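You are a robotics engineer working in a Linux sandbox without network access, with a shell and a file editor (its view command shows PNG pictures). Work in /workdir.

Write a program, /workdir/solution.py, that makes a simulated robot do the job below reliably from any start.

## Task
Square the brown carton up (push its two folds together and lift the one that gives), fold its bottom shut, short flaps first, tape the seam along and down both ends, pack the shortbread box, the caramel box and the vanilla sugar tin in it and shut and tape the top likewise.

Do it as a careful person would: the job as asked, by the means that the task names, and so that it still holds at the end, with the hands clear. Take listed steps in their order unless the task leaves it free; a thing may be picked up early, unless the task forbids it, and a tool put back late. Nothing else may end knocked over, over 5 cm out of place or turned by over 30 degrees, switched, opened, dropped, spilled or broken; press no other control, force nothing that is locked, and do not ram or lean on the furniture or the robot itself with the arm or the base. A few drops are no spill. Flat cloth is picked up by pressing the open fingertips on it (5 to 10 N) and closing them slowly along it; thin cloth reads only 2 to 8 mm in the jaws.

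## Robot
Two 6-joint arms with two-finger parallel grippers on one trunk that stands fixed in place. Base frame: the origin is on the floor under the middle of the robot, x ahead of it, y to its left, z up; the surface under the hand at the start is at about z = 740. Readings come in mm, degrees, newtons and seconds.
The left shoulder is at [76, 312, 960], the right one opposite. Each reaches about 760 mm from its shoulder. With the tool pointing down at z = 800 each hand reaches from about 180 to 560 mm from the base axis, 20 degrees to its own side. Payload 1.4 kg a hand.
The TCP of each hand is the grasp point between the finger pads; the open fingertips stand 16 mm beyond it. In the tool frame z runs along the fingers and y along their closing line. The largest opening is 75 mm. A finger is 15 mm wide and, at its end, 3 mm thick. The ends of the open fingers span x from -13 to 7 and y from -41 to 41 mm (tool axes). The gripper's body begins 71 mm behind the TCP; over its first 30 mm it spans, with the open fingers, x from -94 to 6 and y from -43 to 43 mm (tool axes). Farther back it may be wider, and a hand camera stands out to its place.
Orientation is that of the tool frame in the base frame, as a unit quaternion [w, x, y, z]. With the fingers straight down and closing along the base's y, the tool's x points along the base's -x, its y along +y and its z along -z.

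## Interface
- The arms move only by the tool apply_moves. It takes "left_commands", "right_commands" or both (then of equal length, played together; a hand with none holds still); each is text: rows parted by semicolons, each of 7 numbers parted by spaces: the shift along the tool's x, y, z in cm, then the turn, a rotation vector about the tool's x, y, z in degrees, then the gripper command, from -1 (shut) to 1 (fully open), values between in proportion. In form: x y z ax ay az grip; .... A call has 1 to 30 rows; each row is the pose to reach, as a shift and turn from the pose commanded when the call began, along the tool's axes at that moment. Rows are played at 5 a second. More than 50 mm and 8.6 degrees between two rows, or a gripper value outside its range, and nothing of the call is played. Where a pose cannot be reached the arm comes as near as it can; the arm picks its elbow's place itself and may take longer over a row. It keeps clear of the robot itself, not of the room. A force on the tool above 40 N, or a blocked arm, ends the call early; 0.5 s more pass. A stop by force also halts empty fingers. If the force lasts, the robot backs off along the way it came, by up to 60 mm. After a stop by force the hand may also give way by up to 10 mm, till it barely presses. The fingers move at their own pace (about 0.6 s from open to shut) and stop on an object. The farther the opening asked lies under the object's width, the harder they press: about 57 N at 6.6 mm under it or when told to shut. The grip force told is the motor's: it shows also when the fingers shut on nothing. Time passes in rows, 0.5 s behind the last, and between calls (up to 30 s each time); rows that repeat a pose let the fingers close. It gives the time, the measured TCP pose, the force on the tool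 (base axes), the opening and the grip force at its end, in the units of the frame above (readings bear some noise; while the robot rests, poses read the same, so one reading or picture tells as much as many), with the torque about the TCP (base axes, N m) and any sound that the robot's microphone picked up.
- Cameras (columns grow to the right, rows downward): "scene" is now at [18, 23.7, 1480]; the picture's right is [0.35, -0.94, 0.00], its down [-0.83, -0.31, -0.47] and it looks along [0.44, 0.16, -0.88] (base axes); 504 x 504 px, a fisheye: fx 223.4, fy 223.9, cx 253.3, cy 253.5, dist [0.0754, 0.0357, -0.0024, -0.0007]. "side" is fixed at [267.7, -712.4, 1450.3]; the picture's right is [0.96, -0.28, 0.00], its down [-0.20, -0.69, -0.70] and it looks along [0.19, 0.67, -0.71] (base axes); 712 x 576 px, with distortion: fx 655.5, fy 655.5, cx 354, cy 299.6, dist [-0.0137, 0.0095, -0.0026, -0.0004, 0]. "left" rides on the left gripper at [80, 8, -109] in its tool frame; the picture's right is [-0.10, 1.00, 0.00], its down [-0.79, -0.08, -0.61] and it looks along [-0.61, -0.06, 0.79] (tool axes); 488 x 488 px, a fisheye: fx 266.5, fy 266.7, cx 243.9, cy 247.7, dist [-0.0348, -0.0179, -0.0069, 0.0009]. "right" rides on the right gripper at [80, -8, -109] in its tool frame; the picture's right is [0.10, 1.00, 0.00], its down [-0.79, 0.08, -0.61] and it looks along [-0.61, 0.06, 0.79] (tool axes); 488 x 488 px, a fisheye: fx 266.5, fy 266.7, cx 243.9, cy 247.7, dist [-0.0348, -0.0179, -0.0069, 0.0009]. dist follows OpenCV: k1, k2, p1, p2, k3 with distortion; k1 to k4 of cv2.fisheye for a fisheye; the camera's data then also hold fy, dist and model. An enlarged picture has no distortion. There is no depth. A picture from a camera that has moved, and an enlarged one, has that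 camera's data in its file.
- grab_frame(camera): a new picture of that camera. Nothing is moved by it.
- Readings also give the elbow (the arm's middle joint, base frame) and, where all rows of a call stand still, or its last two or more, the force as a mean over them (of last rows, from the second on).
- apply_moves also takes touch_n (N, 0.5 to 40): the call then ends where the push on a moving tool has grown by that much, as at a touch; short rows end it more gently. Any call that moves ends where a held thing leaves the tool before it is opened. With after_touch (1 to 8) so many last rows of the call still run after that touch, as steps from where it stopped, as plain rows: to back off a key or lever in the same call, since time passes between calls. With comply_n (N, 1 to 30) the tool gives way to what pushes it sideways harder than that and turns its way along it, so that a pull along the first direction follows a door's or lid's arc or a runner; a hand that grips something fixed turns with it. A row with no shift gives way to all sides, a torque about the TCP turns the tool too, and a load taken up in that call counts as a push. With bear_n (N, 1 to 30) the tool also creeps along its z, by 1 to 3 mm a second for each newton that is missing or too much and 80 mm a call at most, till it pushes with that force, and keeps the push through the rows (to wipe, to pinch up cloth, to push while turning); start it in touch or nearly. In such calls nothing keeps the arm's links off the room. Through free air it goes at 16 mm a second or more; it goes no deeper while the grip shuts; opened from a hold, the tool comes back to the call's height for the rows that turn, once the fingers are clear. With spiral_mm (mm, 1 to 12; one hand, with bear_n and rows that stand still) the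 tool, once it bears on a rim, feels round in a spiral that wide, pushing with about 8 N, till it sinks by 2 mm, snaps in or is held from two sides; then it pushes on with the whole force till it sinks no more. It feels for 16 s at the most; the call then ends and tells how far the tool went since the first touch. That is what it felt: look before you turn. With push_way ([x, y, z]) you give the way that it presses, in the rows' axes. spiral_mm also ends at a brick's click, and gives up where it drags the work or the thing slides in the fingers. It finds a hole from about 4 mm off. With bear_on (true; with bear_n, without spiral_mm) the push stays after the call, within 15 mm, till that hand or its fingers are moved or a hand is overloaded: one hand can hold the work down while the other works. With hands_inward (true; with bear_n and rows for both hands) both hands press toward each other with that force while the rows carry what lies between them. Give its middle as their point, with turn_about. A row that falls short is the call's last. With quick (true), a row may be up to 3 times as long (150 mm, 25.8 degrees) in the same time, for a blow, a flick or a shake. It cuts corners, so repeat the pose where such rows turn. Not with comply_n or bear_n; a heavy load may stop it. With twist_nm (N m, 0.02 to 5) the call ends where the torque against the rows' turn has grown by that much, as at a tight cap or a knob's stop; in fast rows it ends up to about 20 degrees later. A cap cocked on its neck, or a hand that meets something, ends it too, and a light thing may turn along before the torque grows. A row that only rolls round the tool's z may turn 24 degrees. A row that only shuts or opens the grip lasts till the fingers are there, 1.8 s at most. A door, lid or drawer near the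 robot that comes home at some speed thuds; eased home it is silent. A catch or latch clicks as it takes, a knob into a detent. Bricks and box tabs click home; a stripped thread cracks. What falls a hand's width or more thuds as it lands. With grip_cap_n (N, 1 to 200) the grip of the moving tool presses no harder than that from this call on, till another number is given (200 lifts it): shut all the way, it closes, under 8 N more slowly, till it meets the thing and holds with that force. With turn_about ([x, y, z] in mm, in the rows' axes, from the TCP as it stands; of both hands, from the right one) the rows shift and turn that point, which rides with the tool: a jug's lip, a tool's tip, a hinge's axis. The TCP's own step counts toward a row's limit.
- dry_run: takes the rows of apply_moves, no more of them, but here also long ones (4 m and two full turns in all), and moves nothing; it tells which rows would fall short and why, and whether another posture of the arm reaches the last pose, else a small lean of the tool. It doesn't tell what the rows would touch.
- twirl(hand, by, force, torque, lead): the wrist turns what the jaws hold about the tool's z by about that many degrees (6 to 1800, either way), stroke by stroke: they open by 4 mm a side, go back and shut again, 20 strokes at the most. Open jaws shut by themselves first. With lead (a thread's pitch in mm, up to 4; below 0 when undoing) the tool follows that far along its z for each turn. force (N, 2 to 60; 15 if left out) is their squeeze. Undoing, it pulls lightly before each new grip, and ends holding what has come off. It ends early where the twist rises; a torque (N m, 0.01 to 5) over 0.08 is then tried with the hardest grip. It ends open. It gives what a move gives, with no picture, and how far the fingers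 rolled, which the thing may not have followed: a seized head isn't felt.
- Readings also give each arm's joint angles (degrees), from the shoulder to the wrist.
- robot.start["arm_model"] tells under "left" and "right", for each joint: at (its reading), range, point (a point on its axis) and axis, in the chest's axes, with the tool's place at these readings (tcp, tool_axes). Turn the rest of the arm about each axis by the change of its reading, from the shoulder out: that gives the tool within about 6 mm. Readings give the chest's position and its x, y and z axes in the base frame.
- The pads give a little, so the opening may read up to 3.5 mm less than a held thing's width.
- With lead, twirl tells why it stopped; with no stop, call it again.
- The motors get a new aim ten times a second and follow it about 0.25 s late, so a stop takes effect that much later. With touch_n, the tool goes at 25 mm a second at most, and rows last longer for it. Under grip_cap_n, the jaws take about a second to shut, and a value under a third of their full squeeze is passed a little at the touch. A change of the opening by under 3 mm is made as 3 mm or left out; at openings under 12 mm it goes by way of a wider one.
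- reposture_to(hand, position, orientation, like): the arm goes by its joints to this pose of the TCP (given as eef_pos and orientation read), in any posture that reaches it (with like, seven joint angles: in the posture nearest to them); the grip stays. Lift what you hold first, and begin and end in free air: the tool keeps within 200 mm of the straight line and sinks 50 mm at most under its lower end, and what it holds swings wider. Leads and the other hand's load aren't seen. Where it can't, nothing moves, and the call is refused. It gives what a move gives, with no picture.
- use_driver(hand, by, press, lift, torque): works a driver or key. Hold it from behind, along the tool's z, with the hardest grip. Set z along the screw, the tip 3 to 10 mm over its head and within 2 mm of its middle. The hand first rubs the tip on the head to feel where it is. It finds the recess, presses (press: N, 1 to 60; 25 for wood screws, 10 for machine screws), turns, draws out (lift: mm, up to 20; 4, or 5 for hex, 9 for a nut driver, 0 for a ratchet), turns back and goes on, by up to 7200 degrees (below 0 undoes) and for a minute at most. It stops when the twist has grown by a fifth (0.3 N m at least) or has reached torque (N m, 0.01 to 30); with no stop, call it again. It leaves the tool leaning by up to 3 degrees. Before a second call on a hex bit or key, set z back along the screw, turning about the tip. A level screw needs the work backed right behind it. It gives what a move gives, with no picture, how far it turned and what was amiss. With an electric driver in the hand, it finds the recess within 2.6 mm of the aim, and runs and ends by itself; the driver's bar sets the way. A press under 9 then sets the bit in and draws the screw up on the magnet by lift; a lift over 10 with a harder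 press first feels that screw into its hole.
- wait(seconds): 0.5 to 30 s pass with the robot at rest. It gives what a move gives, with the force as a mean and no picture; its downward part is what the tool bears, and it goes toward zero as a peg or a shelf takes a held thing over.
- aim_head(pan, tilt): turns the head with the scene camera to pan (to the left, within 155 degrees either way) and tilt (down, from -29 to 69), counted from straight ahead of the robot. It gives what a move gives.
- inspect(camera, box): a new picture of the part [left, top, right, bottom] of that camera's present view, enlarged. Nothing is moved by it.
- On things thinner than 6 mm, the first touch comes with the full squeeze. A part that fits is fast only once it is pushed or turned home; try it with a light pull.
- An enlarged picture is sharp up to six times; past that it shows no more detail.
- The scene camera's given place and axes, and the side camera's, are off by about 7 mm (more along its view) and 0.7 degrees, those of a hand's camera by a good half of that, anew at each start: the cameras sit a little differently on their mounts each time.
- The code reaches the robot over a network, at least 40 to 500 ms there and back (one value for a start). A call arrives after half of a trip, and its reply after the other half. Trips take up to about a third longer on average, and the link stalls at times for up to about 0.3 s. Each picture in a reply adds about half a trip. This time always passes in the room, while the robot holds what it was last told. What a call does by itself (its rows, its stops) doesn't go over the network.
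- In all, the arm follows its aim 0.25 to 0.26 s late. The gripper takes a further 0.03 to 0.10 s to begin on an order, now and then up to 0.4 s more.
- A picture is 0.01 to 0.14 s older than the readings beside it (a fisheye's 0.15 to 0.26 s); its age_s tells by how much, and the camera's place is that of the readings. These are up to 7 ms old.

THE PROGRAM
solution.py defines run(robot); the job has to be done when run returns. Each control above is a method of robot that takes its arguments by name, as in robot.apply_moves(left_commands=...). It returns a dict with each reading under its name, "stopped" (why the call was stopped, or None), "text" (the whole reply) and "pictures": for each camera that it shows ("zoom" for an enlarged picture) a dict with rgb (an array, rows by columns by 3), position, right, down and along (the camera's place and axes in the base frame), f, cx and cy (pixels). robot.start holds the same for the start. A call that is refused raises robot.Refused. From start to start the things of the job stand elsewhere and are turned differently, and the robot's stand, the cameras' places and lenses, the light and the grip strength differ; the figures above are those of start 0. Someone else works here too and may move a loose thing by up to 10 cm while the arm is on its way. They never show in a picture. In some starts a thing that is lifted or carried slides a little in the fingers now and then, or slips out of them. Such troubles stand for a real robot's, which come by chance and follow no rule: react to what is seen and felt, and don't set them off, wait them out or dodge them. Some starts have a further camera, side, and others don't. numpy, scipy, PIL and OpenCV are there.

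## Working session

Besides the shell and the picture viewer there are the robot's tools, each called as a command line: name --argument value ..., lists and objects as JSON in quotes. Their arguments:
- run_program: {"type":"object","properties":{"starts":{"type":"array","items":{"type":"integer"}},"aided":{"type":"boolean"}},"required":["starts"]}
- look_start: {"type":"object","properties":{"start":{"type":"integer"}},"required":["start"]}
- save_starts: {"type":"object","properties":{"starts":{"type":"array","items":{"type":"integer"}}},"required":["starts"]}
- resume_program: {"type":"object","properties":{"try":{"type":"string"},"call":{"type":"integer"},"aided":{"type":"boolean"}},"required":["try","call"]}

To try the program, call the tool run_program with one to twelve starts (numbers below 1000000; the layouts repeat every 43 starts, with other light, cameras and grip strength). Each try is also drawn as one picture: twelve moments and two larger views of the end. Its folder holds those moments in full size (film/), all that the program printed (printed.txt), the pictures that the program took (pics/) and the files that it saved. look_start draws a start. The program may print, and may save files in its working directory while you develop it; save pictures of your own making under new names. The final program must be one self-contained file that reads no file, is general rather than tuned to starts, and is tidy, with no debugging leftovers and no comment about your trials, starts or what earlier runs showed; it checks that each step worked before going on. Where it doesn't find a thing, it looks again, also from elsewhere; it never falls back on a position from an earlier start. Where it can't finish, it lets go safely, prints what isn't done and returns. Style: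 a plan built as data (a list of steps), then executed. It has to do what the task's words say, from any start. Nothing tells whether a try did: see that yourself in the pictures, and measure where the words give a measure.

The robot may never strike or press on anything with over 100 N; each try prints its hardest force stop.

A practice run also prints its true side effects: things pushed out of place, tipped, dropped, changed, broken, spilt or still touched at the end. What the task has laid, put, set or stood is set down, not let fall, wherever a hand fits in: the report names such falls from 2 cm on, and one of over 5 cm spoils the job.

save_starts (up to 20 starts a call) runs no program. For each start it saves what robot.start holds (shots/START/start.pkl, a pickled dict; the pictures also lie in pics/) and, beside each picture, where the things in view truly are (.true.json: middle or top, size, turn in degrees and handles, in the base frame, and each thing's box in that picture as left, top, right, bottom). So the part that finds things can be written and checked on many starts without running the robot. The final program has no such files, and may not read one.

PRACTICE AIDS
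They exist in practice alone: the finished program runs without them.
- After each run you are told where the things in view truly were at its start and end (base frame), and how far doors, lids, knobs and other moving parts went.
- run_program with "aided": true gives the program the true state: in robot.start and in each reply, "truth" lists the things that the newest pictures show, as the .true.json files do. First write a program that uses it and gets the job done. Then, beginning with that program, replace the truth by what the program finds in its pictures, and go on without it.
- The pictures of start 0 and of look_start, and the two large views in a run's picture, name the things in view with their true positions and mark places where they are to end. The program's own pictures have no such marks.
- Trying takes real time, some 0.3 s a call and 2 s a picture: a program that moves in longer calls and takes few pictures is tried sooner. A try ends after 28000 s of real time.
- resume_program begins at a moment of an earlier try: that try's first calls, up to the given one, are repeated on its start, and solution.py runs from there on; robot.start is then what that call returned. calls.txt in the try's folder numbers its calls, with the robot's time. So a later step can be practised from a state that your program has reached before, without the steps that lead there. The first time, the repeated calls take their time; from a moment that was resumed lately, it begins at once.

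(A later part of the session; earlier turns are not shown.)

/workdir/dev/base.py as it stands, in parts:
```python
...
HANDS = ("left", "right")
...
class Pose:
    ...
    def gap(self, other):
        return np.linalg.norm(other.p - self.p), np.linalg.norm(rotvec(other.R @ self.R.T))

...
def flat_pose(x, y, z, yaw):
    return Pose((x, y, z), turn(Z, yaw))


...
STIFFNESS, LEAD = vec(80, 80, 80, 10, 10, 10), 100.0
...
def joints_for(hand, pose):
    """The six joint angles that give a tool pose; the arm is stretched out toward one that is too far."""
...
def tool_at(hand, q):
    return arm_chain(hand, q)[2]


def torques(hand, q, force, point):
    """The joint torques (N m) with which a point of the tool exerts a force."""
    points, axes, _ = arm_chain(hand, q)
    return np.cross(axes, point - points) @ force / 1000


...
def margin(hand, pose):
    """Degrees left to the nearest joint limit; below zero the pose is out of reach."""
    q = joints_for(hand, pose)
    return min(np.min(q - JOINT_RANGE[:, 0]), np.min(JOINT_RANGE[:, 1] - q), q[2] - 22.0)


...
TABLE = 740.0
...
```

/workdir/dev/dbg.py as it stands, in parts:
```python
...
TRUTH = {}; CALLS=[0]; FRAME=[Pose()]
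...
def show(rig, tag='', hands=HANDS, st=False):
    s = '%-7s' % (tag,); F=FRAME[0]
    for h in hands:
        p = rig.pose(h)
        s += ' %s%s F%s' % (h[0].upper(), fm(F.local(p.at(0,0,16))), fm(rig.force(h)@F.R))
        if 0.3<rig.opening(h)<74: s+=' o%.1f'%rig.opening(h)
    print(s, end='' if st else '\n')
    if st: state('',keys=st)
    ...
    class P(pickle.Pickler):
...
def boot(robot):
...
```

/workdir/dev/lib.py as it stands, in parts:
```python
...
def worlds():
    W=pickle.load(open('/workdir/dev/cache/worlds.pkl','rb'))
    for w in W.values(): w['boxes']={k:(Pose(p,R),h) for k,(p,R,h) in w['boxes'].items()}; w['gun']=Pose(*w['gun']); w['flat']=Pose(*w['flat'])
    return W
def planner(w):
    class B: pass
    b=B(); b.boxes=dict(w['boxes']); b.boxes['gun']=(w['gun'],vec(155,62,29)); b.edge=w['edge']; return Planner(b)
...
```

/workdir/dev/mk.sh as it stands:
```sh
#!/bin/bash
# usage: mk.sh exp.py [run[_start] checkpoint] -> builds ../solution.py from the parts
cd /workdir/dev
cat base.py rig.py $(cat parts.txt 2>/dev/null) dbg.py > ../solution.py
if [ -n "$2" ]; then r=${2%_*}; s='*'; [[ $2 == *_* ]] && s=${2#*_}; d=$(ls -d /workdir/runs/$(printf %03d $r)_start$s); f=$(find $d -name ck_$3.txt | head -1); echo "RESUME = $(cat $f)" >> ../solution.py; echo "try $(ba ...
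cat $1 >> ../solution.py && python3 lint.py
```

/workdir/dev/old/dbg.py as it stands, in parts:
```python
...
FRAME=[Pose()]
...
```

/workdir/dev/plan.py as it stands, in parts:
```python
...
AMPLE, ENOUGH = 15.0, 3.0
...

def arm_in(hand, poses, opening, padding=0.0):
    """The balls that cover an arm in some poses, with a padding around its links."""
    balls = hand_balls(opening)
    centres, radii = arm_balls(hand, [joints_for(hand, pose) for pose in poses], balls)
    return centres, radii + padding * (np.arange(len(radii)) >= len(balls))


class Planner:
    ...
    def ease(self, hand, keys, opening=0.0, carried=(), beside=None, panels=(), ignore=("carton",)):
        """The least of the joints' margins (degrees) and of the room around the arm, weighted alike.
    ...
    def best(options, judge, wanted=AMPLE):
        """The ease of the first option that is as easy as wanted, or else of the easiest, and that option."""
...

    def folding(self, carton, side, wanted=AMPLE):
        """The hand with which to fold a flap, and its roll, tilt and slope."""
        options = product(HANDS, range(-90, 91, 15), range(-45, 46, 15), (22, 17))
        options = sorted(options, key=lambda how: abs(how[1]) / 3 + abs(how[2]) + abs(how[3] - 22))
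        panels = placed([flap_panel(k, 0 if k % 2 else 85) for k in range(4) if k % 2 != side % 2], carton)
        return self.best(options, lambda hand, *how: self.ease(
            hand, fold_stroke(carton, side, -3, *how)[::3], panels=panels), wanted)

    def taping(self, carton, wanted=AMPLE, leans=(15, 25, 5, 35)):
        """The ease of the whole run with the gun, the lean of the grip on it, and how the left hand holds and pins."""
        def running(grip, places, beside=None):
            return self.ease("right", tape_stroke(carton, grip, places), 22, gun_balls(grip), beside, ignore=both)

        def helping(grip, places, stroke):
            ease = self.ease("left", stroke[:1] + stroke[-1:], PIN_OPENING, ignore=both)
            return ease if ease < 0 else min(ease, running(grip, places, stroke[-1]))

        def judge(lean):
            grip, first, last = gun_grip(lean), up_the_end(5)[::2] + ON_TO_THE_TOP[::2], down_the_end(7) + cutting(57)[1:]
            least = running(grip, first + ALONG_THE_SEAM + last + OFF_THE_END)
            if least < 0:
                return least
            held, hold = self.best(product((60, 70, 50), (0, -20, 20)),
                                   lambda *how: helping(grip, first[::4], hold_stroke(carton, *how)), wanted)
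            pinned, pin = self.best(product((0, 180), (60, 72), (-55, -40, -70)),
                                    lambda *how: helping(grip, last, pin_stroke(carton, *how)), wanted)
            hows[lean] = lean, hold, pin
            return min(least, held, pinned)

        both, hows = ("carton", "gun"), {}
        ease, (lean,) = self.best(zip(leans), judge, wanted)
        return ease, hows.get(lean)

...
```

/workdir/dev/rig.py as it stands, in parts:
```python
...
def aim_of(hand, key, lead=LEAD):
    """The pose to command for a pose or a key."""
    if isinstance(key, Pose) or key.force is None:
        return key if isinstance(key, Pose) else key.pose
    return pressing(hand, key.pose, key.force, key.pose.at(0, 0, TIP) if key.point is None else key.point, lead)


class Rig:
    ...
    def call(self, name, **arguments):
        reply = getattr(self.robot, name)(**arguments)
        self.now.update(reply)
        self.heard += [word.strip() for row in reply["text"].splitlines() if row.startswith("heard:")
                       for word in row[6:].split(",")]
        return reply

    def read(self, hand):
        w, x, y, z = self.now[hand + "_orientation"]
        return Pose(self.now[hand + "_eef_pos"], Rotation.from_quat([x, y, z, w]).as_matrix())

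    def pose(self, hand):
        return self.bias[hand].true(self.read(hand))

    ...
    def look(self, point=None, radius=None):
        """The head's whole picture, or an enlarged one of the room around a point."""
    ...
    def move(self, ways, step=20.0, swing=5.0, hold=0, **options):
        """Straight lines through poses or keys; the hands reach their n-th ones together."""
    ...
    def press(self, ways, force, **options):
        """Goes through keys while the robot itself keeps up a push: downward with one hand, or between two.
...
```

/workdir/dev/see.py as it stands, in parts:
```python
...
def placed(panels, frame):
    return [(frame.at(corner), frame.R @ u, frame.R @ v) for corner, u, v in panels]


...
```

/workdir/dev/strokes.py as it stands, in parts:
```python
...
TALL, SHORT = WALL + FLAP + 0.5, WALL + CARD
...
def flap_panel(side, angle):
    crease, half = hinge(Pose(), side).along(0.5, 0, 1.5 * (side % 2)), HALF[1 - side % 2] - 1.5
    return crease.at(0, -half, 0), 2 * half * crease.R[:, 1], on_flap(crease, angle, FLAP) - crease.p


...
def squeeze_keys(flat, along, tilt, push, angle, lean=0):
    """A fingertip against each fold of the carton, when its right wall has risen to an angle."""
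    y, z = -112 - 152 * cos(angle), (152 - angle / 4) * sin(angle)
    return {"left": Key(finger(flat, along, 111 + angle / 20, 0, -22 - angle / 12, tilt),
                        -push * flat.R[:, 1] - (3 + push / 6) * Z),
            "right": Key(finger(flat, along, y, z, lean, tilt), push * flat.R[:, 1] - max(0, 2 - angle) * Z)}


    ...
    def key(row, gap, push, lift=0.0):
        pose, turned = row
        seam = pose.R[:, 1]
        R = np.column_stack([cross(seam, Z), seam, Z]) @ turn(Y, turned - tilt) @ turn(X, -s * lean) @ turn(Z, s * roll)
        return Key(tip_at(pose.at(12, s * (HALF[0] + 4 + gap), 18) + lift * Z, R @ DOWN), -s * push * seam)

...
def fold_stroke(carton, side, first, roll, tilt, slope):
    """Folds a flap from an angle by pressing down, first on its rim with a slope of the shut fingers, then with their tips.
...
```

```bash
cd /workdir/dev; cat lib.py; cat > t.py <<'EOF'
from lib import *
w=worlds()[0]; P=planner(w)
def comp(hand,k,d=-Z):
    q=joints_for(hand,k.pose); t=torques(hand,q,d,k.point)
    return k.pose.gap(tool_at(hand,q+np.degrees(t/STIFFNESS)))[0]
for H in (TALL,SHORT):
  c=flat_pose(450,-150,TABLE+H,130)
  for side in (1,3):
    panels = placed([flap_panel(k, 0 if k % 2 else 85) for k in range(4) if k % 2 != side % 2], c)
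    for slope in (17,22,28,34,40,47):
        res=[]
        for hand,roll,tilt in product(HANDS,range(-180,180,15),range(-60,61,15)):
            keys=fold_stroke(c,side,-3,roll,tilt,slope)
            if min(margin(hand,k.pose) for k in keys[::3])<2: continue
            e=P.ease(hand,keys[::3],panels=panels)
            if e>3: res.append((comp(hand,keys[3]),comp(hand,keys[-1]),e,hand,roll,tilt))
        res.sort()
        print(H,side,slope,' | '.join('%.1f/%.1f e%.0f %s %d %d'%r for r in res[:3]))
EOF
python3 t.py
```

```text
from off import *
import time
DEBUG={}
for f in ['rig.py']+open('/workdir/dev/parts.txt').read().split(): exec(compile(open('/workdir/dev/'+f).read(),f,'exec'))
def calibrated(s):
    D=data(s); x,p,R=pickle.load(open('/workdir/dev/cache/cal%d.pkl'%s,'rb')); fix=Pose(p,R); D['bias']={'left':Bias('left',x[:20]),'right':Bias('right',x[20:40])}
    def V(d): v=View(d); v.pose=fix*v.pose; return v
    D['scene']=V(D['scene']); D['survey']=[V(v) for v in D['survey']]; D['close']={k:V(v) for k,v in D['close'].items()}
    H=[]
    for h,d,p,R in D['hands']: v=View(d); v.pose=D['bias'][h].camera(Pose(p,R),v.pose); H.append((h,v))
    D['hands']=H; return D
def gunT(D):
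    g=D['truth']['red tape gun']; c=vec(*g['centre']); h=vec(*g['handles'][0])-c
    return flat_pose(*c, math.degrees(math.atan2(-h[1],-h[0]))-10.4)
def cartonT(D):
    c=D['truth']['carton']; return flat_pose(c['centre'][0], c['centre'][1], 740, wrap(c['yaw'] + 90, 180))
def draw(v,shape,P,im=None,c=(0,255,0)):
    im=im or Image.fromarray(v.rgb); d=ImageDraw.Draw(im)
    for u in v.project(P.at(shape.seen_from(P.local(v.pose.p))[:,:3])): d.point(tuple(u+.5),fill=c)
    return im
def worlds():
    W=pickle.load(open('/workdir/dev/cache/worlds.pkl','rb'))
    for w in W.values(): w['boxes']={k:(Pose(p,R),h) for k,(p,R,h) in w['boxes'].items()}; w['gun']=Pose(*w['gun']); w['flat']=Pose(*w['flat'])
    return W
def planner(w):
    class B: pass
    b=B(); b.boxes=dict(w['boxes']); b.boxes['gun']=(w['gun'],vec(155,62,29)); b.edge=w['edge']; return Planner(b)
def ckjob(run,name):
    import base64,io,zlib
    R=eval(open(glob.glob('/workdir/runs/%s/**/ck_%s.txt'%(run,name),recursive=True)[0]).read()); G=globals()
    class U(pickle.Unpickler):
        def persistent_load(self,n): return G[n]
    return U(io.BytesIO(zlib.decompress(base64.b64decode(R['data'])))).load()[2]
def nominal(hand):
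    d=pickle.load(open('/workdir/shots/0/start.pkl','rb')); w,x,y,z=d[hand+'_orientation']
    return Pose(d[hand+'_eef_pos'],Rotation.from_quat([x,y,z,w]).as_matrix()).inv()*View(d['pictures'][hand]).pose
def truepic(job,n,k):
    f=glob.glob(rundir(n)+'/pics/%03d_*.png'%k)[0]; v=load(f); cam=f.split('_')[-1][:-4]
    if cam in HANDS:
        read=v.pose*nominal(cam).inv(); v.pose=job.rig.bias[cam].camera(read,v.pose); v.tool=job.rig.bias[cam].true(read)
    else: v.pose=job.rig.head_fix*v.pose
    return v
176.5 1 17 3.5/5.2 e13 right 45 45 | 3.6/4.9 e15 right 30 45 | 3.7/4.7 e14 right 15 45
176.5 1 22 3.6/5.3 e15 right 45 45 | 3.7/5.1 e15 right 30 45 | 3.7/4.8 e15 right 15 45
176.5 1 28 3.2/4.3 e4 right 15 30 | 3.3/4.5 e4 right 30 30 | 3.4/4.9 e6 right 60 30
176.5 1 34 3.1/4.1 e4 right -15 30 | 3.1/4.4 e8 right 0 30 | 3.2/4.8 e11 right 15 30
176.5 1 40 2.8/4.5 e3 right 30 15 | 2.9/4.2 e5 right -30 30 | 3.0/4.7 e11 right -15 30
176.5 1 47 2.3/4.4 e4 right -30 15 | 2.4/4.7 e8 right -15 15 | 2.5/4.9 e10 right 0 15
176.5 3 17 5.0/4.8 e15 right 150 45 | 5.1/4.7 e12 right 165 45 | 5.1/4.5 e6 right 90 30
176.5 3 22 4.9/4.4 e8 right 90 30 | 5.0/4.8 e14 right 150 45 | 5.0/4.7 e15 right 165 45
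176.5 3 28 4.7/4.3 e5 right 90 30 | 4.9/4.6 e15 right 165 45 | 4.9/4.8 e4 right 150 45
176.5 3 34 4.8/4.6 e6 right 165 45 | 4.9/3.6 e5 right 75 15 | 5.0/4.1 e15 right 135 30
176.5 3 40 4.8/4.1 e9 right 135 30 | 4.8/3.9 e15 right 150 30 | 4.9/4.2 e6 right 120 30
176.5 3 47 4.7/3.8 e8 right 165 30 | 4.7/3.3 e3 right -150 30 | 4.7/3.6 e5 right 90 15
104.0 1 17 3.3/4.4 e5 right 75 30 | 3.5/4.4 e10 right 60 30 | 3.5/5.0 e13 right 45 45
104.0 1 22 3.3/4.5 e10 right 75 30 | 3.3/4.1 e14 right 15 30 | 3.4/4.2 e14 right 30 30
104.0 1 28 3.0/3.2 e4 right 0 15 | 3.1/3.8 e6 right 45 15 | 3.1/3.6 e6 right 30 15
104.0 1 34 2.5/4.5 e4 right -60 -45 | 2.6/3.4 e9 right -15 15 | 2.6/3.6 e11 right 0 15
104.0 1 40 2.2/3.4 e9 right -15 0 | 2.3/3.3 e8 right -30 0 | 2.3/3.6 e9 right 15 0
104.0 1 47 2.1/4.0 e15 right -30 0 | 2.1/4.1 e15 right -15 0 | 2.1/3.8 e13 right -45 0
104.0 3 17 4.8/4.2 e12 right 75 30 | 4.9/4.2 e9 right 60 30 | 5.0/4.8 e15 right 150 45
104.0 3 22 4.6/4.2 e7 right 75 30 | 5.0/4.4 e8 right 90 30 | 5.0/4.7 e15 right 150 45
104.0 3 28 4.7/4.3 e11 right 90 30 | 4.9/4.7 e15 right 150 45 | 4.9/4.5 e15 right 165 45
104.0 3 34 4.5/4.2 e12 right 90 30 | 4.6/3.5 e4 right 45 15 | 4.7/3.5 e8 right 60 15
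104.0 3 40 4.6/3.5 e10 right 75 15 | 4.7/4.6 e12 right 165 45 | 4.8/3.8 e11 right -135 45
104.0 3 47 4.5/3.0 e4 right 60 0 | 4.6/4.0 e5 right -150 45 | 4.6/3.9 e15 right 150 30
```

```bash
cd /workdir/dev; cat > t.py <<'EOF'
from lib import *
for x,y in ((380,-137),(430,-99),(400,-60)):
  flat=flat_pose(x,y,TABLE,0)
  for tilt in (5,15,25):
    for F in (25,30):
        ks=squeeze_keys(flat,0,tilt,F,6)
        print(x,y,tilt,F,[(h,np.round(k.pose.gap(aim_of(h,k,1000)))) for h,k in ks.items()])
EOF
python3 t.py; cd ../runs; for r in 099 100 101; do cut -c1-150 ${r}_start2/printed.txt | head -24; echo; done
```

```text
380 -137 5 25 [('left', array([127.,  27.])), ('right', array([124.,  29.]))]
380 -137 5 30 [('left', array([154.,  32.])), ('right', array([147.,  35.]))]
380 -137 15 25 [('left', array([135.,  28.])), ('right', array([128.,  30.]))]
380 -137 15 30 [('left', array([164.,  34.])), ('right', array([152.,  37.]))]
380 -137 25 25 [('left', array([142.,  29.])), ('right', array([133.,  32.]))]
380 -137 25 30 [('left', array([172.,  36.])), ('right', array([157.,  38.]))]
430 -99 5 25 [('left', array([120.,  25.])), ('right', array([125.,  27.]))]
430 -99 5 30 [('left', array([145.,  30.])), ('right', array([149.,  33.]))]
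430 -99 15 25 [('left', array([126.,  26.])), ('right', array([126.,  29.]))]
430 -99 15 30 [('left', array([152.,  31.])), ('right', array([150.,  34.]))]
430 -99 25 25 [('left', array([131.,  27.])), ('right', array([127.,  30.]))]
430 -99 25 30 [('left', array([158.,  33.])), ('right', array([151.,  36.]))]
400 -60 5 25 [('left', array([112.,  24.])), ('right', array([115.,  27.]))]
400 -60 5 30 [('left', array([135.,  29.])), ('right', array([138.,  32.]))]
400 -60 15 25 [('left', array([117.,  25.])), ('right', array([115.,  28.]))]
400 -60 15 30 [('left', array([141.,  31.])), ('right', array([138.,  33.]))]
400 -60 25 25 [('left', array([121.,  26.])), ('right', array([115.,  29.]))]
400 -60 25 30 [('left', array([146.,  32.])), ('right', array([138.,  35.]))]
## -24 22 6.5
table   L(-35 124 -0) F(-3 3 7) R(-35 -269 -0) F(-1 1 2) <> c(5 0 2) y-94 t0 lw=2 
 z err 2.2 z err 0.9 z err -0.3
p3         L(-33 116 0) F(-2 5 8) R(-28 -259 11) F(-1 -1 1) <> c(7 2 2) y-94 t0 lw=2 
p6         L(-33 114 1) F(-3 8 6) R(-28 -257 11) F(-0 -4 1) <> c(7 2 2) y-94 t0 lw=2 
p8         L(-28 77 19) F(-0 2 1) R(-46 -220 23) F(-0 0 0) <> c(7 -13 2) y-91 t0 lw=2 
p10         L(-28 65 23) F(0 1 -0) R(-49 -211 27) F(0 -0 0) <> c(7 -13 2) y-91 t0 lw=2 
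p12         L(-29 55 29) F(-1 0 0) R(-53 -201 31) F(0 -1 0) <> c(7 -13 2) y-91 t0 lw=2 
p14         L(-27 44 38) F(1 -1 -1) R(-57 -191 36) F(1 1 1) <> c(7 -13 2) y-91 t0 lw=2 
p16         L(-28 34 45) F(-1 1 0) R(-61 -182 41) F(1 -0 0) <> c(7 -13 2) y-91 t0 lw=2 
p18         L(-29 25 51) F(-0 0 -0) R(-65 -174 44) F(0 -1 0) <> c(7 -13 2) y-91 t0 lw=2 
p20         L(-27 24 53) F(1 -0 1) R(-67 -172 43) F(0 -2 -1) <> c(7 -13 2) y-91 t0 lw=2 
## -24 22 4
table   L(-26 112 -0) F(-0 -0 3) R(-28 -260 7) F(-0 2 5) <> c(4 -15 6) y-90 t2 lw=2 
 z err 3.3 z err 3.1 z err 1.0 z err 1.0
p3         L(-29 109 0) F(-2 4 3) R(-32 -250 13) F(0 -0 1) <> c(5 -14 2) y-90 t0 lw=2 
p6         L(-32 92 5) F(-1 1 2) R(-37 -234 17) F(1 -1 -1) <> c(4 -18 2) y-89 t0 lw=2 
p8         L(-32 92 4) F(-0 3 0) R(-45 -222 27) F(0 -1 -0) <> c(4 -18 2) y-89 t0 lw=2 
p10         L(-33 89 5) F(-2 5 2) R(-48 -212 30) F(1 -0 -0) <> c(4 -20 2) y-89 t0 lw=2 
p12         L(-32 58 23) F(0 -0 0) R(-52 -202 34) F(-1 -1 -1) <> c(4 -22 2) y-89 t0 lw=2 
p14         L(-30 45 34) F(-2 2 0) R(-58 -191 38) F(-0 1 1) <> c(4 -22 2) y-89 t0 lw=2 
p16         L(-30 34 43) F(0 1 -0) R(-61 -181 43) F(-0 0 1) <> c(4 -22 2) y-89 t0 lw=2 
p18         L(-30 25 52) F(-0 0 -1) R(-65 -174 48) F(-0 -0 -0) <> c(4 -22 2) y-89 t0 lw=2 
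p20         L(-29 25 52) F(-0 0 -1) R(-66 -173 48) F(0 -0 -1) <> c(4 -22 2) y-89 t0 lw=2 

## (-25, 20) -30 12 0 7
   !stop 112 stopped in row 4 (left hand): the force on the tool passed its limit a
        L(-34 120 2) F(-1 -0 -0) R(-34 -267 -0) F(1 -1 2) <> c(5 -3 2) y-93 t0 lw=2 
Traceback (most recent call last):
  File "solution.py", line 2441, in run
    ramp(job,*a,P)
    ~~~~^^^^^^^^^^
  File "solution.py", line 2430, in ramp
    rig.move({'left':[L],'right':[R]},step=8)
    ~~~~~~~~^^^^^^^^^^^^^^^^^^^^^^^^^^^^^^^^^
  File "solution.py", line 456, in move
    raise Trouble("a move was stopped: %s" % stopped)
<run_path>.Trouble: a move was stopped: stopped in row 4 (left hand): the force on the tool passed its limit at 40 N (the readings are from after the 

## (-25, 20) -30 12 0 7
p9         L(-32 111 1) F(-2 10 5) R(-29 -263 1) F(0 -9 -0) <> c(7 -1 2) y-92 t0 lw=2 
p20         L(-33 107 3) F(1 19 5) R(-25 -259 7) F(-0 -20 1) <> c(8 0 4) y-91 t1 lw=2 
rest    L(-31 117 -0) F(-2 2 5) R(-31 -265 -1) F(-0 -0 2) <> c(4 0 2) y-92 t0 lw=2 
## (-25, 20) -30 -12 0 7
p9         L(-30 112 2) F(-1 9 1) R(-31 -261 -0) F(-1 -10 0) <> c(5 1 2) y-92 t0 lw=2 
p20         L(-26 107 4) F(-1 22 6) R(-32 -258 4) F(0 -22 -1) <> c(5 0 3) y-92 t1 lw=2 
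rest    L(-30 99 8) F(-1 -1 4) R(-38 -248 -1) F(-1 4 5) <> c(-0 48 2) y-95 t0 lw=2 
## (-25, 20) -22 12 0 7
p9         L(-30 69 18) F(-1 -0 0) R(-38 -222 -0) F(1 -0 0) <> c(1 42 2) y-95 t0 lw=2 
p20         L(-32 3 69) F(-1 0 0) R(-65 -174 5) F(-0 -2 -0) <> c(-4 83 3) y-99 t0 lw=2 
rest    L(-31 96 10) F(-2 -1 4) R(-41 -242 -1) F(-3 5 8) <> c(-7 90 2) y-100 t0 lw=2 
## (-25, 10) -30 12 0 7
p9         L(-29 80 17) F(-1 0 0) R(-39 -219 0) F(2 -1 -1) <> c(-6 80 2) y-100 t0 lw=2 
p20         L(-31 26 59) F(1 -2 0) R(-60 -167 14) F(-0 -1 1) <> c(-6 80 2) y-100 t0 lw=2 
rest    L(-30 99 8) F(-2 -2 4) R(-28 -263 -2) F(-0 1 0) <> c(-5 81 2) y-100 t0 lw=2 
## (-25, 20) -30 12 -8 7
p9         L(-33 75 18) F(-1 1 1) R(-27 -242 -0) F(-0 -3 0) <> c(-0 80 2) y-101 t0 lw=2 
p20         L(-35 20 66) F(1 -1 -2) R(-53 -171 0) F(-0 -0 0) <> c(1 87 2) y-102 t0 lw=2 
rest    L(-32 99 10) F(-2 -1 3) R(-50 -210 -1) F(-4 9 12) <> c(1 87 2) y-102 t0 lw=2 
## (-25, 20) -30 20 6 7
p9         L(-33 74 20) F(-0 -1 0) R(-45 -216 1) F(-1 0 0) <> c(4 81 2) y-102 t0 lw=2 
p20         L(-39 14 68) F(1 0 -0) R(-71 -160 16) F(1 -0 -1) <> c(4 81 2) y-102 t0 lw=2 
rest    L(-33 98 9) F(-3 -0 6) R(-37 -250 -1) F(-2 4 4) <> c(4 81 2) y-102 t0 lw=2 
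```

```bash
cd /workdir/runs; nproc; free -g | head -2; for r in 092_start0 092_start2 093_start2 094_start2 095_start2 096_start2 097_start2; do echo "--$r"; grep -E "sq |^p[0-9]|stop|TROUBLE|^##|^[a-z]+[0-9 ]" $r/printed.txt | cut -c1-135 | head -14; done; sed -n 30,60p 098_start2/printed.txt | grep -v see | cut -c1-140
```

```text
2
               total        used        free      shared  buff/cache   available
Mem:               3           0           3           0           0           3
--092_start0
   sq 1 (-2 108 0) (-6 -266 0) (-3 3 3) (0 -4 5)
   sq 2 (-3 107 1) (-6 -264 1) (-1 10 6) (0 -11 1)
   sq 3 (-3 104 2) (-5 -262 7) (-1 13 5) (-1 -14 -1)
   sq 4 (-1 106 3) (-2 -257 14) (2 16 5) (-0 -18 3)
   sq 5 (-1 106 3) (-2 -256 20) (-2 16 3) (1 -20 -0)
   sq 6 (-1 106 3) (-1 -252 39) (0 19 6) (-1 -18 2)
hold    L(385 -72 882) F(1 -1 7) o23.5
TROUBLE the tape does not stick to the right end @ ['tape', 'start_tape']
hold    L(383 -67 883) F(1 1 6) o24.4
TROUBLE the tape does not stick to the right end @ ['tape', 'start_tape']
hold    L(362 -45 854) F(0 0 1) o24.4
TROUBLE the tape does not stick to the right end @ ['tape', 'start_tape']
hold    L(365 -50 858) F(1 -1 3) o24.2
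TROUBLE the tape does not stick to the right end @ ['tape', 'start_tape']
--092_start2
   sq 1 (-33 110 1) (-37 -266 -0) (-2 5 5) (-5 -5 10)
   sq 2 (-34 108 1) (-36 -264 0) (-2 10 7) (-2 -10 4)
   sq 3 (-35 106 2) (-29 -262 8) (-0 15 7) (-1 -16 0)
   sq 4 (-35 106 2) (-27 -260 15) (-2 16 4) (-0 -19 1)
   sq 5 (-35 106 3) (-25 -260 19) (-1 15 4) (-1 -20 -0)
   sq 6 (-35 106 3) (-19 -258 39) (-2 16 8) (1 -19 2)
TROUBLE the carton has stayed flat @ ['squeeze']
   sq 1 (-34 108 1) (-33 -267 0) (-2 3 3) (-4 -5 9)
   sq 2 (-34 107 2) (-31 -266 0) (-0 8 3) (1 -10 -0)
   sq 3 (-35 104 3) (-30 -264 7) (-3 15 5) (-1 -15 -1)
   sq 4 (-35 103 3) (-26 -262 15) (-1 17 6) (-0 -21 -0)
   sq 5 (-34 105 3) (-25 -259 20) (-2 19 4) (-0 -22 0)
   sq 6 (-34 105 3) (-23 -259 38) (-0 17 3) (-1 -19 1)
TROUBLE the carton has stayed flat @ ['squeeze']
--093_start2
p4 gap 8 27         L(-32 110 1) F(-1 3 5) R(-37 -266 -1) F(-4 -5 10) <> c(6 -4 2) y-94 t0 lw=2 
p9 gap 34 47         L(-33 108 2) F(-3 11 5) R(-31 -265 1) F(0 -9 -1) <> c(8 -3 2) y-93 t0 lw=2 
p12 gap 52 62         L(-34 107 2) F(-2 14 5) R(-29 -263 11) F(0 -13 -1) <> c(8 -3 5) y-92 t2 lw=2 
p14 gap 64 72         L(-34 107 2) F(-1 15 9) R(-27 -262 13) F(-0 -15 0) <> c(9 -3 6) y-92 t2 lw=2 
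p16 gap 76 82         L(-34 106 3) F(-0 16 5) R(-27 -262 13) F(-1 -16 1) <> c(9 -3 6) y-92 t2 lw=2 
p18 gap 88 92         L(-31 106 3) F(0 18 4) R(-26 -261 13) F(0 -19 0) <> c(9 -2 6) y-92 t2 lw=2 
p20 gap 100 101         L(-32 105 4) F(1 20 4) R(-26 -260 13) F(-0 -20 -0) <> c(9 -2 6) y-92 t2 lw=2 
p22 gap 112 111         L(-31 105 4) F(0 21 3) R(-26 -259 13) F(-1 -22 1) <> c(9 -2 6) y-92 t2 lw=2 
p24 gap 124 120         L(-31 104 5) F(0 23 4) R(-27 -258 13) F(1 -24 1) <> c(9 -2 2) y-92 t0 lw=7 
--094_start2
p4 gap 33 12         L(-21 95 20) F(-2 2 8) R(-34 -252 2) F(0 -0 1) <> c(9 8 2) y-95 t0 lw=2 
p9 gap 18 23         L(-26 86 24) F(1 -0 4) R(-38 -234 5) F(1 -4 -1) <> c(10 24 3) y-94 t1 lw=2 
p12 gap 4 6         L(-35 78 23) F(-2 0 0) R(-54 -203 24) F(1 -1 -1) <> c(4 46 2) y-96 t0 lw=2 
p14 gap 1 2         L(-37 71 27) F(-1 1 0) R(-60 -190 31) F(0 1 0) <> c(4 46 2) y-96 t0 lw=2 
p16 gap 3 2         L(-39 66 32) F(-1 0 -0) R(-64 -181 36) F(1 0 0) <> c(4 46 2) y-96 t0 lw=2 
p18 gap 4 2         L(-41 59 39) F(1 0 -1) R(-69 -171 41) F(0 1 0) <> c(4 46 2) y-96 t0 lw=2 
p20 gap 6 3         L(-44 52 44) F(0 -0 -0) R(-73 -163 46) F(0 1 -0) <> c(4 46 2) y-96 t0 lw=2 
p22 gap 5 3         L(-45 45 52) F(1 -0 -2) R(-76 -154 51) F(-0 -0 -1) <> c(4 46 2) y-96 t0 lw=2 
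p24 gap 4 3         L(-47 38 60) F(1 -0 -1) R(-81 -145 56) F(0 0 0) <> c(4 46 2) y-96 t0 lw=2 
p26 gap 5 3         L(-50 33 66) F(-1 1 -1) R(-84 -139 60) F(0 -0 -0) <> c(4 46 2) y-96 t0 lw=2 
p28 gap 5 3         L(-51 26 74) F(-1 1 -0) R(-85 -139 61) F(1 -0 -0) <> c(4 46 2) y-96 t0 lw=2 
p30 gap 5 2         L(-54 21 81) F(-0 0 0) R(-87 -137 62) F(-2 1 0) <> c(4 46 2) y-96 t0 lw=2 
p32 gap 5 1         L(-57 15 89) F(1 -1 1) R(-87 -135 63) F(1 -0 0) <> c(4 46 2) y-96 t0 lw=2 
--095_start2
   !stop 112 stopped in row 5 (left hand): the force on the tool passed its limit a
    raise Trouble("a move was stopped: %s" % stopped)
<run_path>.Trouble: a move was stopped: stopped in row 5 (left hand): the force on the tool passed its limit at 40 N (the readings are 
--096_start2
p4 gap 11 27         L(-33 109 0) F(-3 4 5) R(-37 -266 -0) F(-5 -5 12) <> c(6 -4 2) y-94 t0 lw=2 
p9 gap 43 52         L(-34 108 2) F(1 6 2) R(-37 -265 -1) F(-4 -10 10) <> c(6 -4 2) y-94 t0 lw=2 
p14 gap 78 76         L(-34 106 2) F(-2 13 5) R(-38 -263 -1) F(-4 -13 10) <> c(6 -4 2) y-94 t0 lw=2 
p18 gap 106 95         L(-35 104 3) F(-0 17 4) R(-38 -262 -1) F(-5 -17 11) <> c(6 -4 2) y-94 t0 lw=2 
in      L(-35 103 3) F(-5 25 14) R(-26 -262 0) F(-0 -24 0) <> c(7 -2 2) y-91 t0 lw=2 
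in      L(-32 103 2) F(-5 29 20) R(-17 -260 9) F(0 -28 2) <> c(13 -1 2) y-90 t0 lw=6 
   !stop 118 stopped in row 10 (left hand): the force on the tool passed its limit 
stopped in row 10 (left hand): the force on the tool passed its limit at 40 N (the readings are from after the stop); the commanded pos
stops so far: 1, the hardest at 40 N
stopped in row 10 (left hand): the force on the tool passed its limit at 40 N (the readings are from after the stop); the commanded pos
in      L(-29 112 1) F(0 2 1) R(-9 -269 17) F(-1 -0 0) <> c(15 -1 2) y-90 t0 lw=2 
--097_start2
p18 gap (105 22) (98 23)         L(-35 104 3) F(0 16 5) R(-39 -262 -1) F(-4 -18 10) <> c(5 -4 2) y-94 t0 lw=2 
p20 gap (118 24) (108 26)         L(-35 103 3) F(-1 18 4) R(-39 -261 -1) F(-4 -20 12) <> c(5 -4 2) y-94 t0 lw=2 
p22 gap (132 27) (116 28)         L(-35 103 3) F(0 21 7) R(-40 -260 -1) F(-3 -24 9) <> c(5 -4 2) y-94 t0 lw=2 
p24 gap (146 30) (125 30)         L(-36 102 4) F(-0 22 4) R(-41 -260 -2) F(-5 -24 12) <> c(5 -4 2) y-94 t0 lw=2 
   !stop 119 stopped in row 2 (left hand): the arm was blocked (hand on something o
26 a move was stopped: stopped in row 2 (left hand): the arm was blocked (hand on something outside); the commanded pose is now the mea
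p18 gap (114 23) (111 26)         L(-33 110 3) F(-2 14 8) R(-31 -260 -0) F(-2 -11 6) <> c(4 1 3) y-91 t1 lw=2 
p20 gap (129 26) (122 29)         L(-34 110 3) F(-4 16 8) R(-31 -260 -0) F(-2 -10 4) <> c(4 1 3) y-91 t1 lw=2 
p22 gap (143 29) (132 32)         L(-34 109 3) F(-3 17 6) R(-31 -260 -0) F(-2 -11 7) <> c(4 1 3) y-91 t1 lw=2 
p24 gap (158 32) (142 34)         L(-34 109 3) F(-4 19 9) R(-31 -260 -0) F(-1 -11 6) <> c(4 1 3) y-91 t1 lw=2 
p26 gap (173 35) (152 37)         L(-34 109 3) F(-4 19 9) R(-31 -260 -0) F(-1 -12 5) <> c(4 1 3) y-91 t1 lw=2 
p28 gap (188 38) (162 40)         L(-34 109 3) F(-4 19 11) R(-31 -260 -0) F(-1 -12 4) <> c(4 1 3) y-91 t1 lw=2 
p30 gap (194 40) (172 42)         L(-34 108 4) F(-3 20 6) R(-31 -260 -0) F(-1 -11 4) <> c(4 1 3) y-91 t1 lw=2 
p18 gap (95 18) (100 26)         L(-29 94 6) F(-1 1 1) R(-30 -259 12) F(1 -0 0) <> c(-8 -17 3) y-88 t1 lw=2 
   plant left 8 745.9 739.1
   plant right 8 746.9 739.4
   sq (-30 111 1) (-29 -264 0) (-2 5 4) (1 -6 -1) 375 <> c(382 -133 742) y-89 t0 lw=2 
   sq (-30 109 2) (-30 -263 0) (-0 8 5) (-1 -8 0) 372 <> c(382 -133 742) y-89 t0 lw=2 
   sq (-31 107 3) (-28 -261 10) (-0 15 5) (-1 -15 0) 368 <> c(383 -133 745) y-88 t2 lw=2 
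   sq (-32 106 3) (-7 -254 37) (-2 21 10) (0 -22 3) 362 <> c(389 -131 742) y-85 t0 lw=16 
   sq (-30 111 2) (-26 -243 73) (-1 8 3) (-0 -9 2) 361 <> c(382 -133 742) y-89 t0 lw=31 
== 3 square the carton up [0] call 197 t 525 cpu 72
  plan overturning ('5', (65, -25, 15))
FINISHED
```

```bash
cd /workdir/dev; cat x_sq.py; python3 - <<'EOF'
import re
s=open('plan.py').read()
old=s[s.index("    def folding("):s.index("    def taping(")]
new='''    def folding(self, carton, side, wanted=AMPLE):
        """The hand with which to fold a flap, and its roll, tilt and slope. The arm has to be stiff enough to press."""
        def judge(hand, *how):
            keys = fold_stroke(carton, side, -3, *how)[::3]
            ease = self.ease(hand, keys, panels=panels)
            return ease if ease < 0 else min(ease, AMPLE + (0.9 * LEAD - lead_for(hand, keys[1])) / (10, 2)[side % 2])

        options = product(HANDS, range(-165, 181, 15), range(-45, 46, 15), (22, 17))
        options = sorted(options, key=lambda how: abs(how[1]) / 5 + abs(how[2]) + abs(how[3] - 22))
        panels = placed([flap_panel(k, 0 if k % 2 else 85) for k in range(4) if k % 2 != side % 2], carton)
        return self.best(options, judge, wanted)

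'''
s=s.replace(old,new)
s=s.replace('''def arm_in(''','''def lead_for(hand, key):
    """How far the command has to lead the tool for the whole force of a key."""
    return key.pose.gap(aim_of(hand, key, 10 * LEAD))[0]


def arm_in(''')
open('plan.py','w').write(s)
EOF
cat > t.py <<'EOF'
from lib import *
w=worlds()[0]; P=planner(w)
for H in (TALL,SHORT):
  for x,y,h in ((450,-150,130),(430,-190,128),(470,-140,132),(400,-200,120)):
    c=flat_pose(x,y,TABLE+H,h); t=time.time(); out=[]
    for side in range(4):
        e,how=P.folding(c,side); out.append('%.0f %s L%.0f'%(e,how,lead_for(how[0],fold_stroke(c,side,-3,*how[1:])[3])))
    print(H,x,y,h,' | '.join(out),'%.1fs'%(time.time()-t))
EOF
python3 t.py
```

```text
def ramp(job, how, ll, yaw, rl, zr, pushes):
    rig=job.rig; flat=job.bench.carton; FRAME[0]=flat; print('##',how,ll,yaw,rl,zr)
    def LP(y): 
        p=finger(flat, how[0], y, 0, ll, how[1]); return p.turned(Z,yaw,p.at(0,0,TIP))
    for push,z in pushes:
        L=Key(LP(112), -push*flat.R[:,1]-4*Z)
        R=Key(finger(flat, how[0], -264, z*zr, rl, how[1]), push*flat.R[:,1]-(2 if z==0 else 0)*Z)
        rig.move({'left':[L],'right':[R]},step=8)
        if push in(9,20) or TRUTH['left wall']['now']>3: print('p%d'%push,end=' '); show(rig,'',st=('lw',))
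        if TRUTH['left wall']['now']>3: break
    rig.move({'left':[Key(LP(113),-3*Z)],'right':[Key(finger(flat, how[0], -266, 0, rl, how[1]),-2*Z)]},step=8,hold=3)
    show(rig,'rest',st=('lw',))
176.5 450 -150 130 15 ('right', 0, -15, 22) L47 | 15 ('right', 15, 45, 22) L57 | 14 ('right', -165, 15, 22) L78 | 15 ('right', 75, 15, 22) L87 0.9s
176.5 430 -190 128 15 ('right', 0, -15, 22) L43 | 15 ('right', 0, 45, 22) L54 | 14 ('right', -165, 15, 22) L76 | 15 ('right', 60, 15, 22) L76 0.9s
176.5 470 -140 132 13 ('right', -15, -15, 22) L53 | 15 ('right', 15, 45, 22) L60 | 14 ('right', -165, 15, 22) L82 | 15 ('right', 75, 15, 22) L90 1.4s
176.5 400 -200 120 15 ('right', 0, -15, 22) L44 | 15 ('right', 30, 45, 22) L47 | 15 ('right', -15, 15, 22) L59 | 15 ('right', 60, 15, 22) L77 0.4s
104.0 450 -150 130 15 ('right', 0, -15, 22) L48 | 15 ('right', 45, 30, 22) L53 | 14 ('right', -165, 15, 22) L78 | 15 ('right', 60, 15, 22) L85 1.0s
104.0 430 -190 128 15 ('right', 0, -15, 22) L43 | 15 ('right', 0, 30, 22) L48 | 14 ('right', -165, 15, 22) L77 | 15 ('right', 60, 15, 22) L78 0.9s
104.0 470 -140 132 15 ('right', 0, -15, 22) L49 | 15 ('right', 45, 30, 22) L57 | 14 ('right', -165, 15, 22) L83 | 15 ('right', 60, 15, 22) L87 0.9s
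104.0 400 -200 120 15 ('right', 0, -15, 22) L45 | 15 ('right', 0, 45, 22) L48 | 15 ('right', -15, 15, 22) L61 | 15 ('right', 60, 15, 22) L79 0.4s
```

```bash
cd /workdir/dev; python3 - <<'EOF'
s=open('plan.py').read()
s=s.replace("return ease if ease < 0 else min(ease, AMPLE + (0.9 * LEAD - lead_for(hand, keys[1])) / (10, 2)[side % 2])","return min(ease, AMPLE + (0.9 * LEAD - lead_for(hand, keys[1])) / 2) if ease > 0 and side % 2 else ease")
s=s.replace("key=lambda how: abs(how[1]) / 5 + abs(how[2]) + abs(how[3] - 22))","key=lambda how: abs(how[1]) / 3 + abs(how[2]) + abs(how[3] - 22))")
s=s.replace("The hand with which to fold a flap, and its roll, tilt and slope. The arm has to be stiff enough to press.","The hand with which to fold a flap, and its roll, tilt and slope; a long flap takes a stiff posture.")
open('plan.py','w').write(s)
EOF
python3 t.py
cat > e.py <<'EOF'
def run(robot):
    job=boot(robot); rig=job.rig; flat=job.bench.carton; FRAME[0]=flat; how=(-25,15)
    def rep(tag):
        print('%s t%.0f lw %.2f'%(tag,rig.now['clock'],TRUTH['left wall']['now']),end=' '); show(rig,'',st=('xx',))
    for push,angle,step in ((3,0,3),(9,1,8),(14,3,8),(18,5,8)):
        keys=squeeze_keys(flat,*how,push,angle)
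        rig.move({h:[k] for h,k in keys.items()},step=step); rep('p%d'%push)
    for i in range(3):
        rig.call('wait',seconds=15); rig.look(); rep('wait')
    for push,angle in ((18,12),(18,2),(18,12),(18,2),(22,5)):
        keys=squeeze_keys(flat,*how,push,angle)
        rig.move({h:[aim_of(h,k,135)] for h,k in keys.items()},step=8,hold=3); rep('p%d a%d'%(push,angle))
        if TRUTH['left wall']['now']>10: return
    for i in range(3):
        rig.call('wait',seconds=15); rig.look(); rep('wait')
EOF
./mk.sh e.py 93_2 planted
```

```text
176.5 450 -150 130 15 ('right', 0, -15, 22) L47 | 15 ('right', 15, 45, 22) L57 | 14 ('right', -165, 15, 22) L78 | 15 ('right', 60, 15, 17) L88 0.9s
176.5 430 -190 128 15 ('right', 0, -15, 22) L43 | 15 ('right', 0, 45, 22) L54 | 14 ('right', -165, 15, 22) L76 | 15 ('right', 60, 15, 22) L76 0.8s
176.5 470 -140 132 13 ('right', -15, -15, 22) L53 | 15 ('right', 15, 45, 22) L60 | 14 ('right', -165, 15, 22) L82 | 15 ('right', 75, 15, 22) L90 1.4s
176.5 400 -200 120 15 ('right', 0, -15, 22) L44 | 15 ('right', 30, 45, 22) L47 | 15 ('right', -15, 15, 22) L59 | 15 ('right', 60, 15, 22) L77 0.4s
104.0 450 -150 130 15 ('right', 0, -15, 22) L48 | 15 ('right', 0, 45, 22) L56 | 14 ('right', -165, 15, 22) L78 | 15 ('right', 60, 15, 22) L85 1.0s
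104.0 430 -190 128 15 ('right', 0, -15, 22) L43 | 15 ('right', 0, 30, 22) L48 | 14 ('right', -165, 15, 22) L77 | 15 ('right', 60, 15, 22) L78 0.8s
104.0 470 -140 132 15 ('right', 0, -15, 22) L49 | 15 ('right', 0, 45, 22) L60 | 14 ('right', -165, 15, 22) L83 | 15 ('right', 60, 15, 22) L87 0.9s
104.0 400 -200 120 15 ('right', 0, -15, 22) L45 | 15 ('right', 0, 45, 22) L48 | 15 ('right', -15, 15, 22) L61 | 15 ('right', 60, 15, 22) L79 0.3s
try 093_start2 call 111
built
```

resume_program --try "093_start2" --call 111 --aided true

```text
start 2: the program ran to its end; ended at 317 s after 11 calls; force stops 0; side effects: parcel is still touched; parcel left is still touched; parcel back is still touched; picture: runs/105_start2/film.png
truly, at the start (base frame, mm): brown carton middle [352.0, -149.0, 742.0], turned -92.0 degrees; shortbread box middle [535.0, 68.0, 769.0], turned 85.0 degrees; brown carton inside top [307.0, -147.0, 818.0], turned -92.0 degrees; caramel box middle [430.0, 73.0, 766.0], turned 90.0 degrees; vanilla sugar tin middle [325.0, 89.0, 768.0], turned 94.0 degrees; brown carton left bottom flap middle [268.0, -110.0, 748.0], turned to 0.0 degrees (shut 90.0, open 0.0); brown carton front bottom flap middle [263.0, -145.0, 742.0], turned to 0.0 degrees (shut 90.0, open 0.0); brown carton left wall middle [353.0, -114.0, 748.0], turned to 2.0 degrees (shut 90.0, open 0.0); brown carton back bottom flap middle [257.0, -295.0, 751.0], turned to 0.0 degrees (shut 90.0, open 0.0); brown carton back wall middle [345.0, -299.0, 751.0], turned to 178.0 degrees (shut 90.0, open 0.0); brown carton left top flap middle [438.0, -117.0, 748.0], turned to 0.0 degrees (shut 90.0, open 0.0); brown carton front top flap middle [441.0, -153.0, 742.0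], turned to 0.0 degrees (shut 90.0, open 0.0); brown carton back top flap middle [434.0, -302.0, 751.0], turned to 0.0 degrees (shut 90.0, open 0.0); sweets board middle [430.0, 73.0, 744.0], turned 90.0 degrees; red tape gun middle [343.0, -512.0, 778.0], turned 4.0 degrees
truly, at the end (base frame, mm): brown carton middle [398.0, -138.0, 742.0], turned -93.0 degrees; shortbread box middle [535.0, 68.0, 769.0], turned 85.0 degrees; brown carton inside top [354.0, -136.0, 818.0], turned -93.0 degrees; caramel box middle [430.0, 73.0, 766.0], turned 90.0 degrees; vanilla sugar tin middle [325.0, 89.0, 768.0], turned 94.0 degrees; brown carton left bottom flap middle [315.0, -96.0, 764.0], turned to 0.0 degrees (shut 90.0, open 0.0); brown carton left wall middle [400.0, -100.0, 764.0], turned to 14.0 degrees (shut 90.0, open 0.0); brown carton right bottom flap middle [305.0, -317.0, 760.0], turned to 0.0 degrees (shut 90.0, open 0.0); red tape gun middle [343.0, -512.0, 778.0], turned 4.0 degrees; sweets board middle [430.0, 73.0, 744.0], turned 90.0 degrees; brown carton back wall middle [391.0, -283.0, 782.0], turned to 166.0 degrees (shut 90.0, open 0.0); brown carton front bottom flap middle [310.0, -133.0, 742.0], turned to 0.1 degrees (shut 90.0, open 0.0); brown carton back bottom flap middle [303.0, -279.0, 782.0], turned to 0.0 degrees (shut 90.0, open 0.0); tape board middle [355.0, -514.0, 744.0], turned -91.0 degrees; brown carton left top flap middle [485.0, -104.0, 764.0], turned to 0.0 degrees (shut 90.0, open 0.0); brown carton back top flap middle [480.0, -287.0, 782.0], turned to 0.0 degrees (shut 90.0, open 0.0)
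truly, parts that move: brown carton left bottom flap turns from 90 (shut) to 0 (open) degrees: 0 at the start, 0 to 0 on the way, 0 at the end; brown carton front bottom flap turns from 90 (shut) to 0 (open) degrees: 0 at the start, 0 to 0.1 on the way, 0.1 at the end; brown carton left wall turns from 90 (shut) to 0 (open) degrees: 2 at the start, 2 to 14 on the way, 14 at the end; brown carton back bottom flap turns from 90 (shut) to 0 (open) degrees: 0 at the start, 0 to 0 on the way, 0 at the end; brown carton back wall turns from 90 (shut) to 0 (open) degrees: 178 at the start, 166 to 178 on the way, 166 at the end; brown carton left top flap turns from 90 (shut) to 0 (open) degrees: 0 at the start, 0 to 0 on the way, 0 at the end; brown carton front top flap turns from 90 (shut) to 0 (open) degrees: 0 at the start, 0 to 0 on the way, 0 at the end; brown carton back top flap turns from 90 (shut) to 0 (open) degrees: 0 at the start, 0 to 0 on the way, 0 at the end
p3 t262 lw 2.00         L(-33 115 -0) F(-2 3 3) R(-33 -261 -1) F(-1 -3 3) <> c(6 1 2) y-94 t0 
p9 t264 lw 2.00         L(-34 113 0) F(-1 10 6) R(-32 -259 -1) F(0 -10 -0) <> c(7 2 2) y-94 t0 
p14 t266 lw 2.00         L(-34 111 1) F(-1 15 7) R(-29 -258 6) F(0 -13 -0) <> c(8 2 4) y-93 t1 
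p18 t267 lw 7.00         L(-35 110 2) F(-2 20 8) R(-28 -255 11) F(-1 -16 0) <> c(8 2 2) y-93 t0 
wait t283 lw 7.00         L(-35 110 2) F(-1 19 7) R(-28 -255 12) F(-0 -17 0) <> c(8 2 2) y-93 t0 
wait t299 lw 7.10         L(-35 110 2) F(-1 18 8) R(-27 -255 12) F(0 -17 1) <> c(8 2 2) y-93 t0 
wait t315 lw 7.20         L(-35 110 2) F(-1 19 8) R(-27 -255 12) F(0 -17 0) <> c(8 2 2) y-93 t0 
p18 a12 t317 lw 14.00         L(-35 110 2) F(-0 18 7) R(-27 -252 30) F(-0 -17 2) <> c(8 2 2) y-93 t0
```

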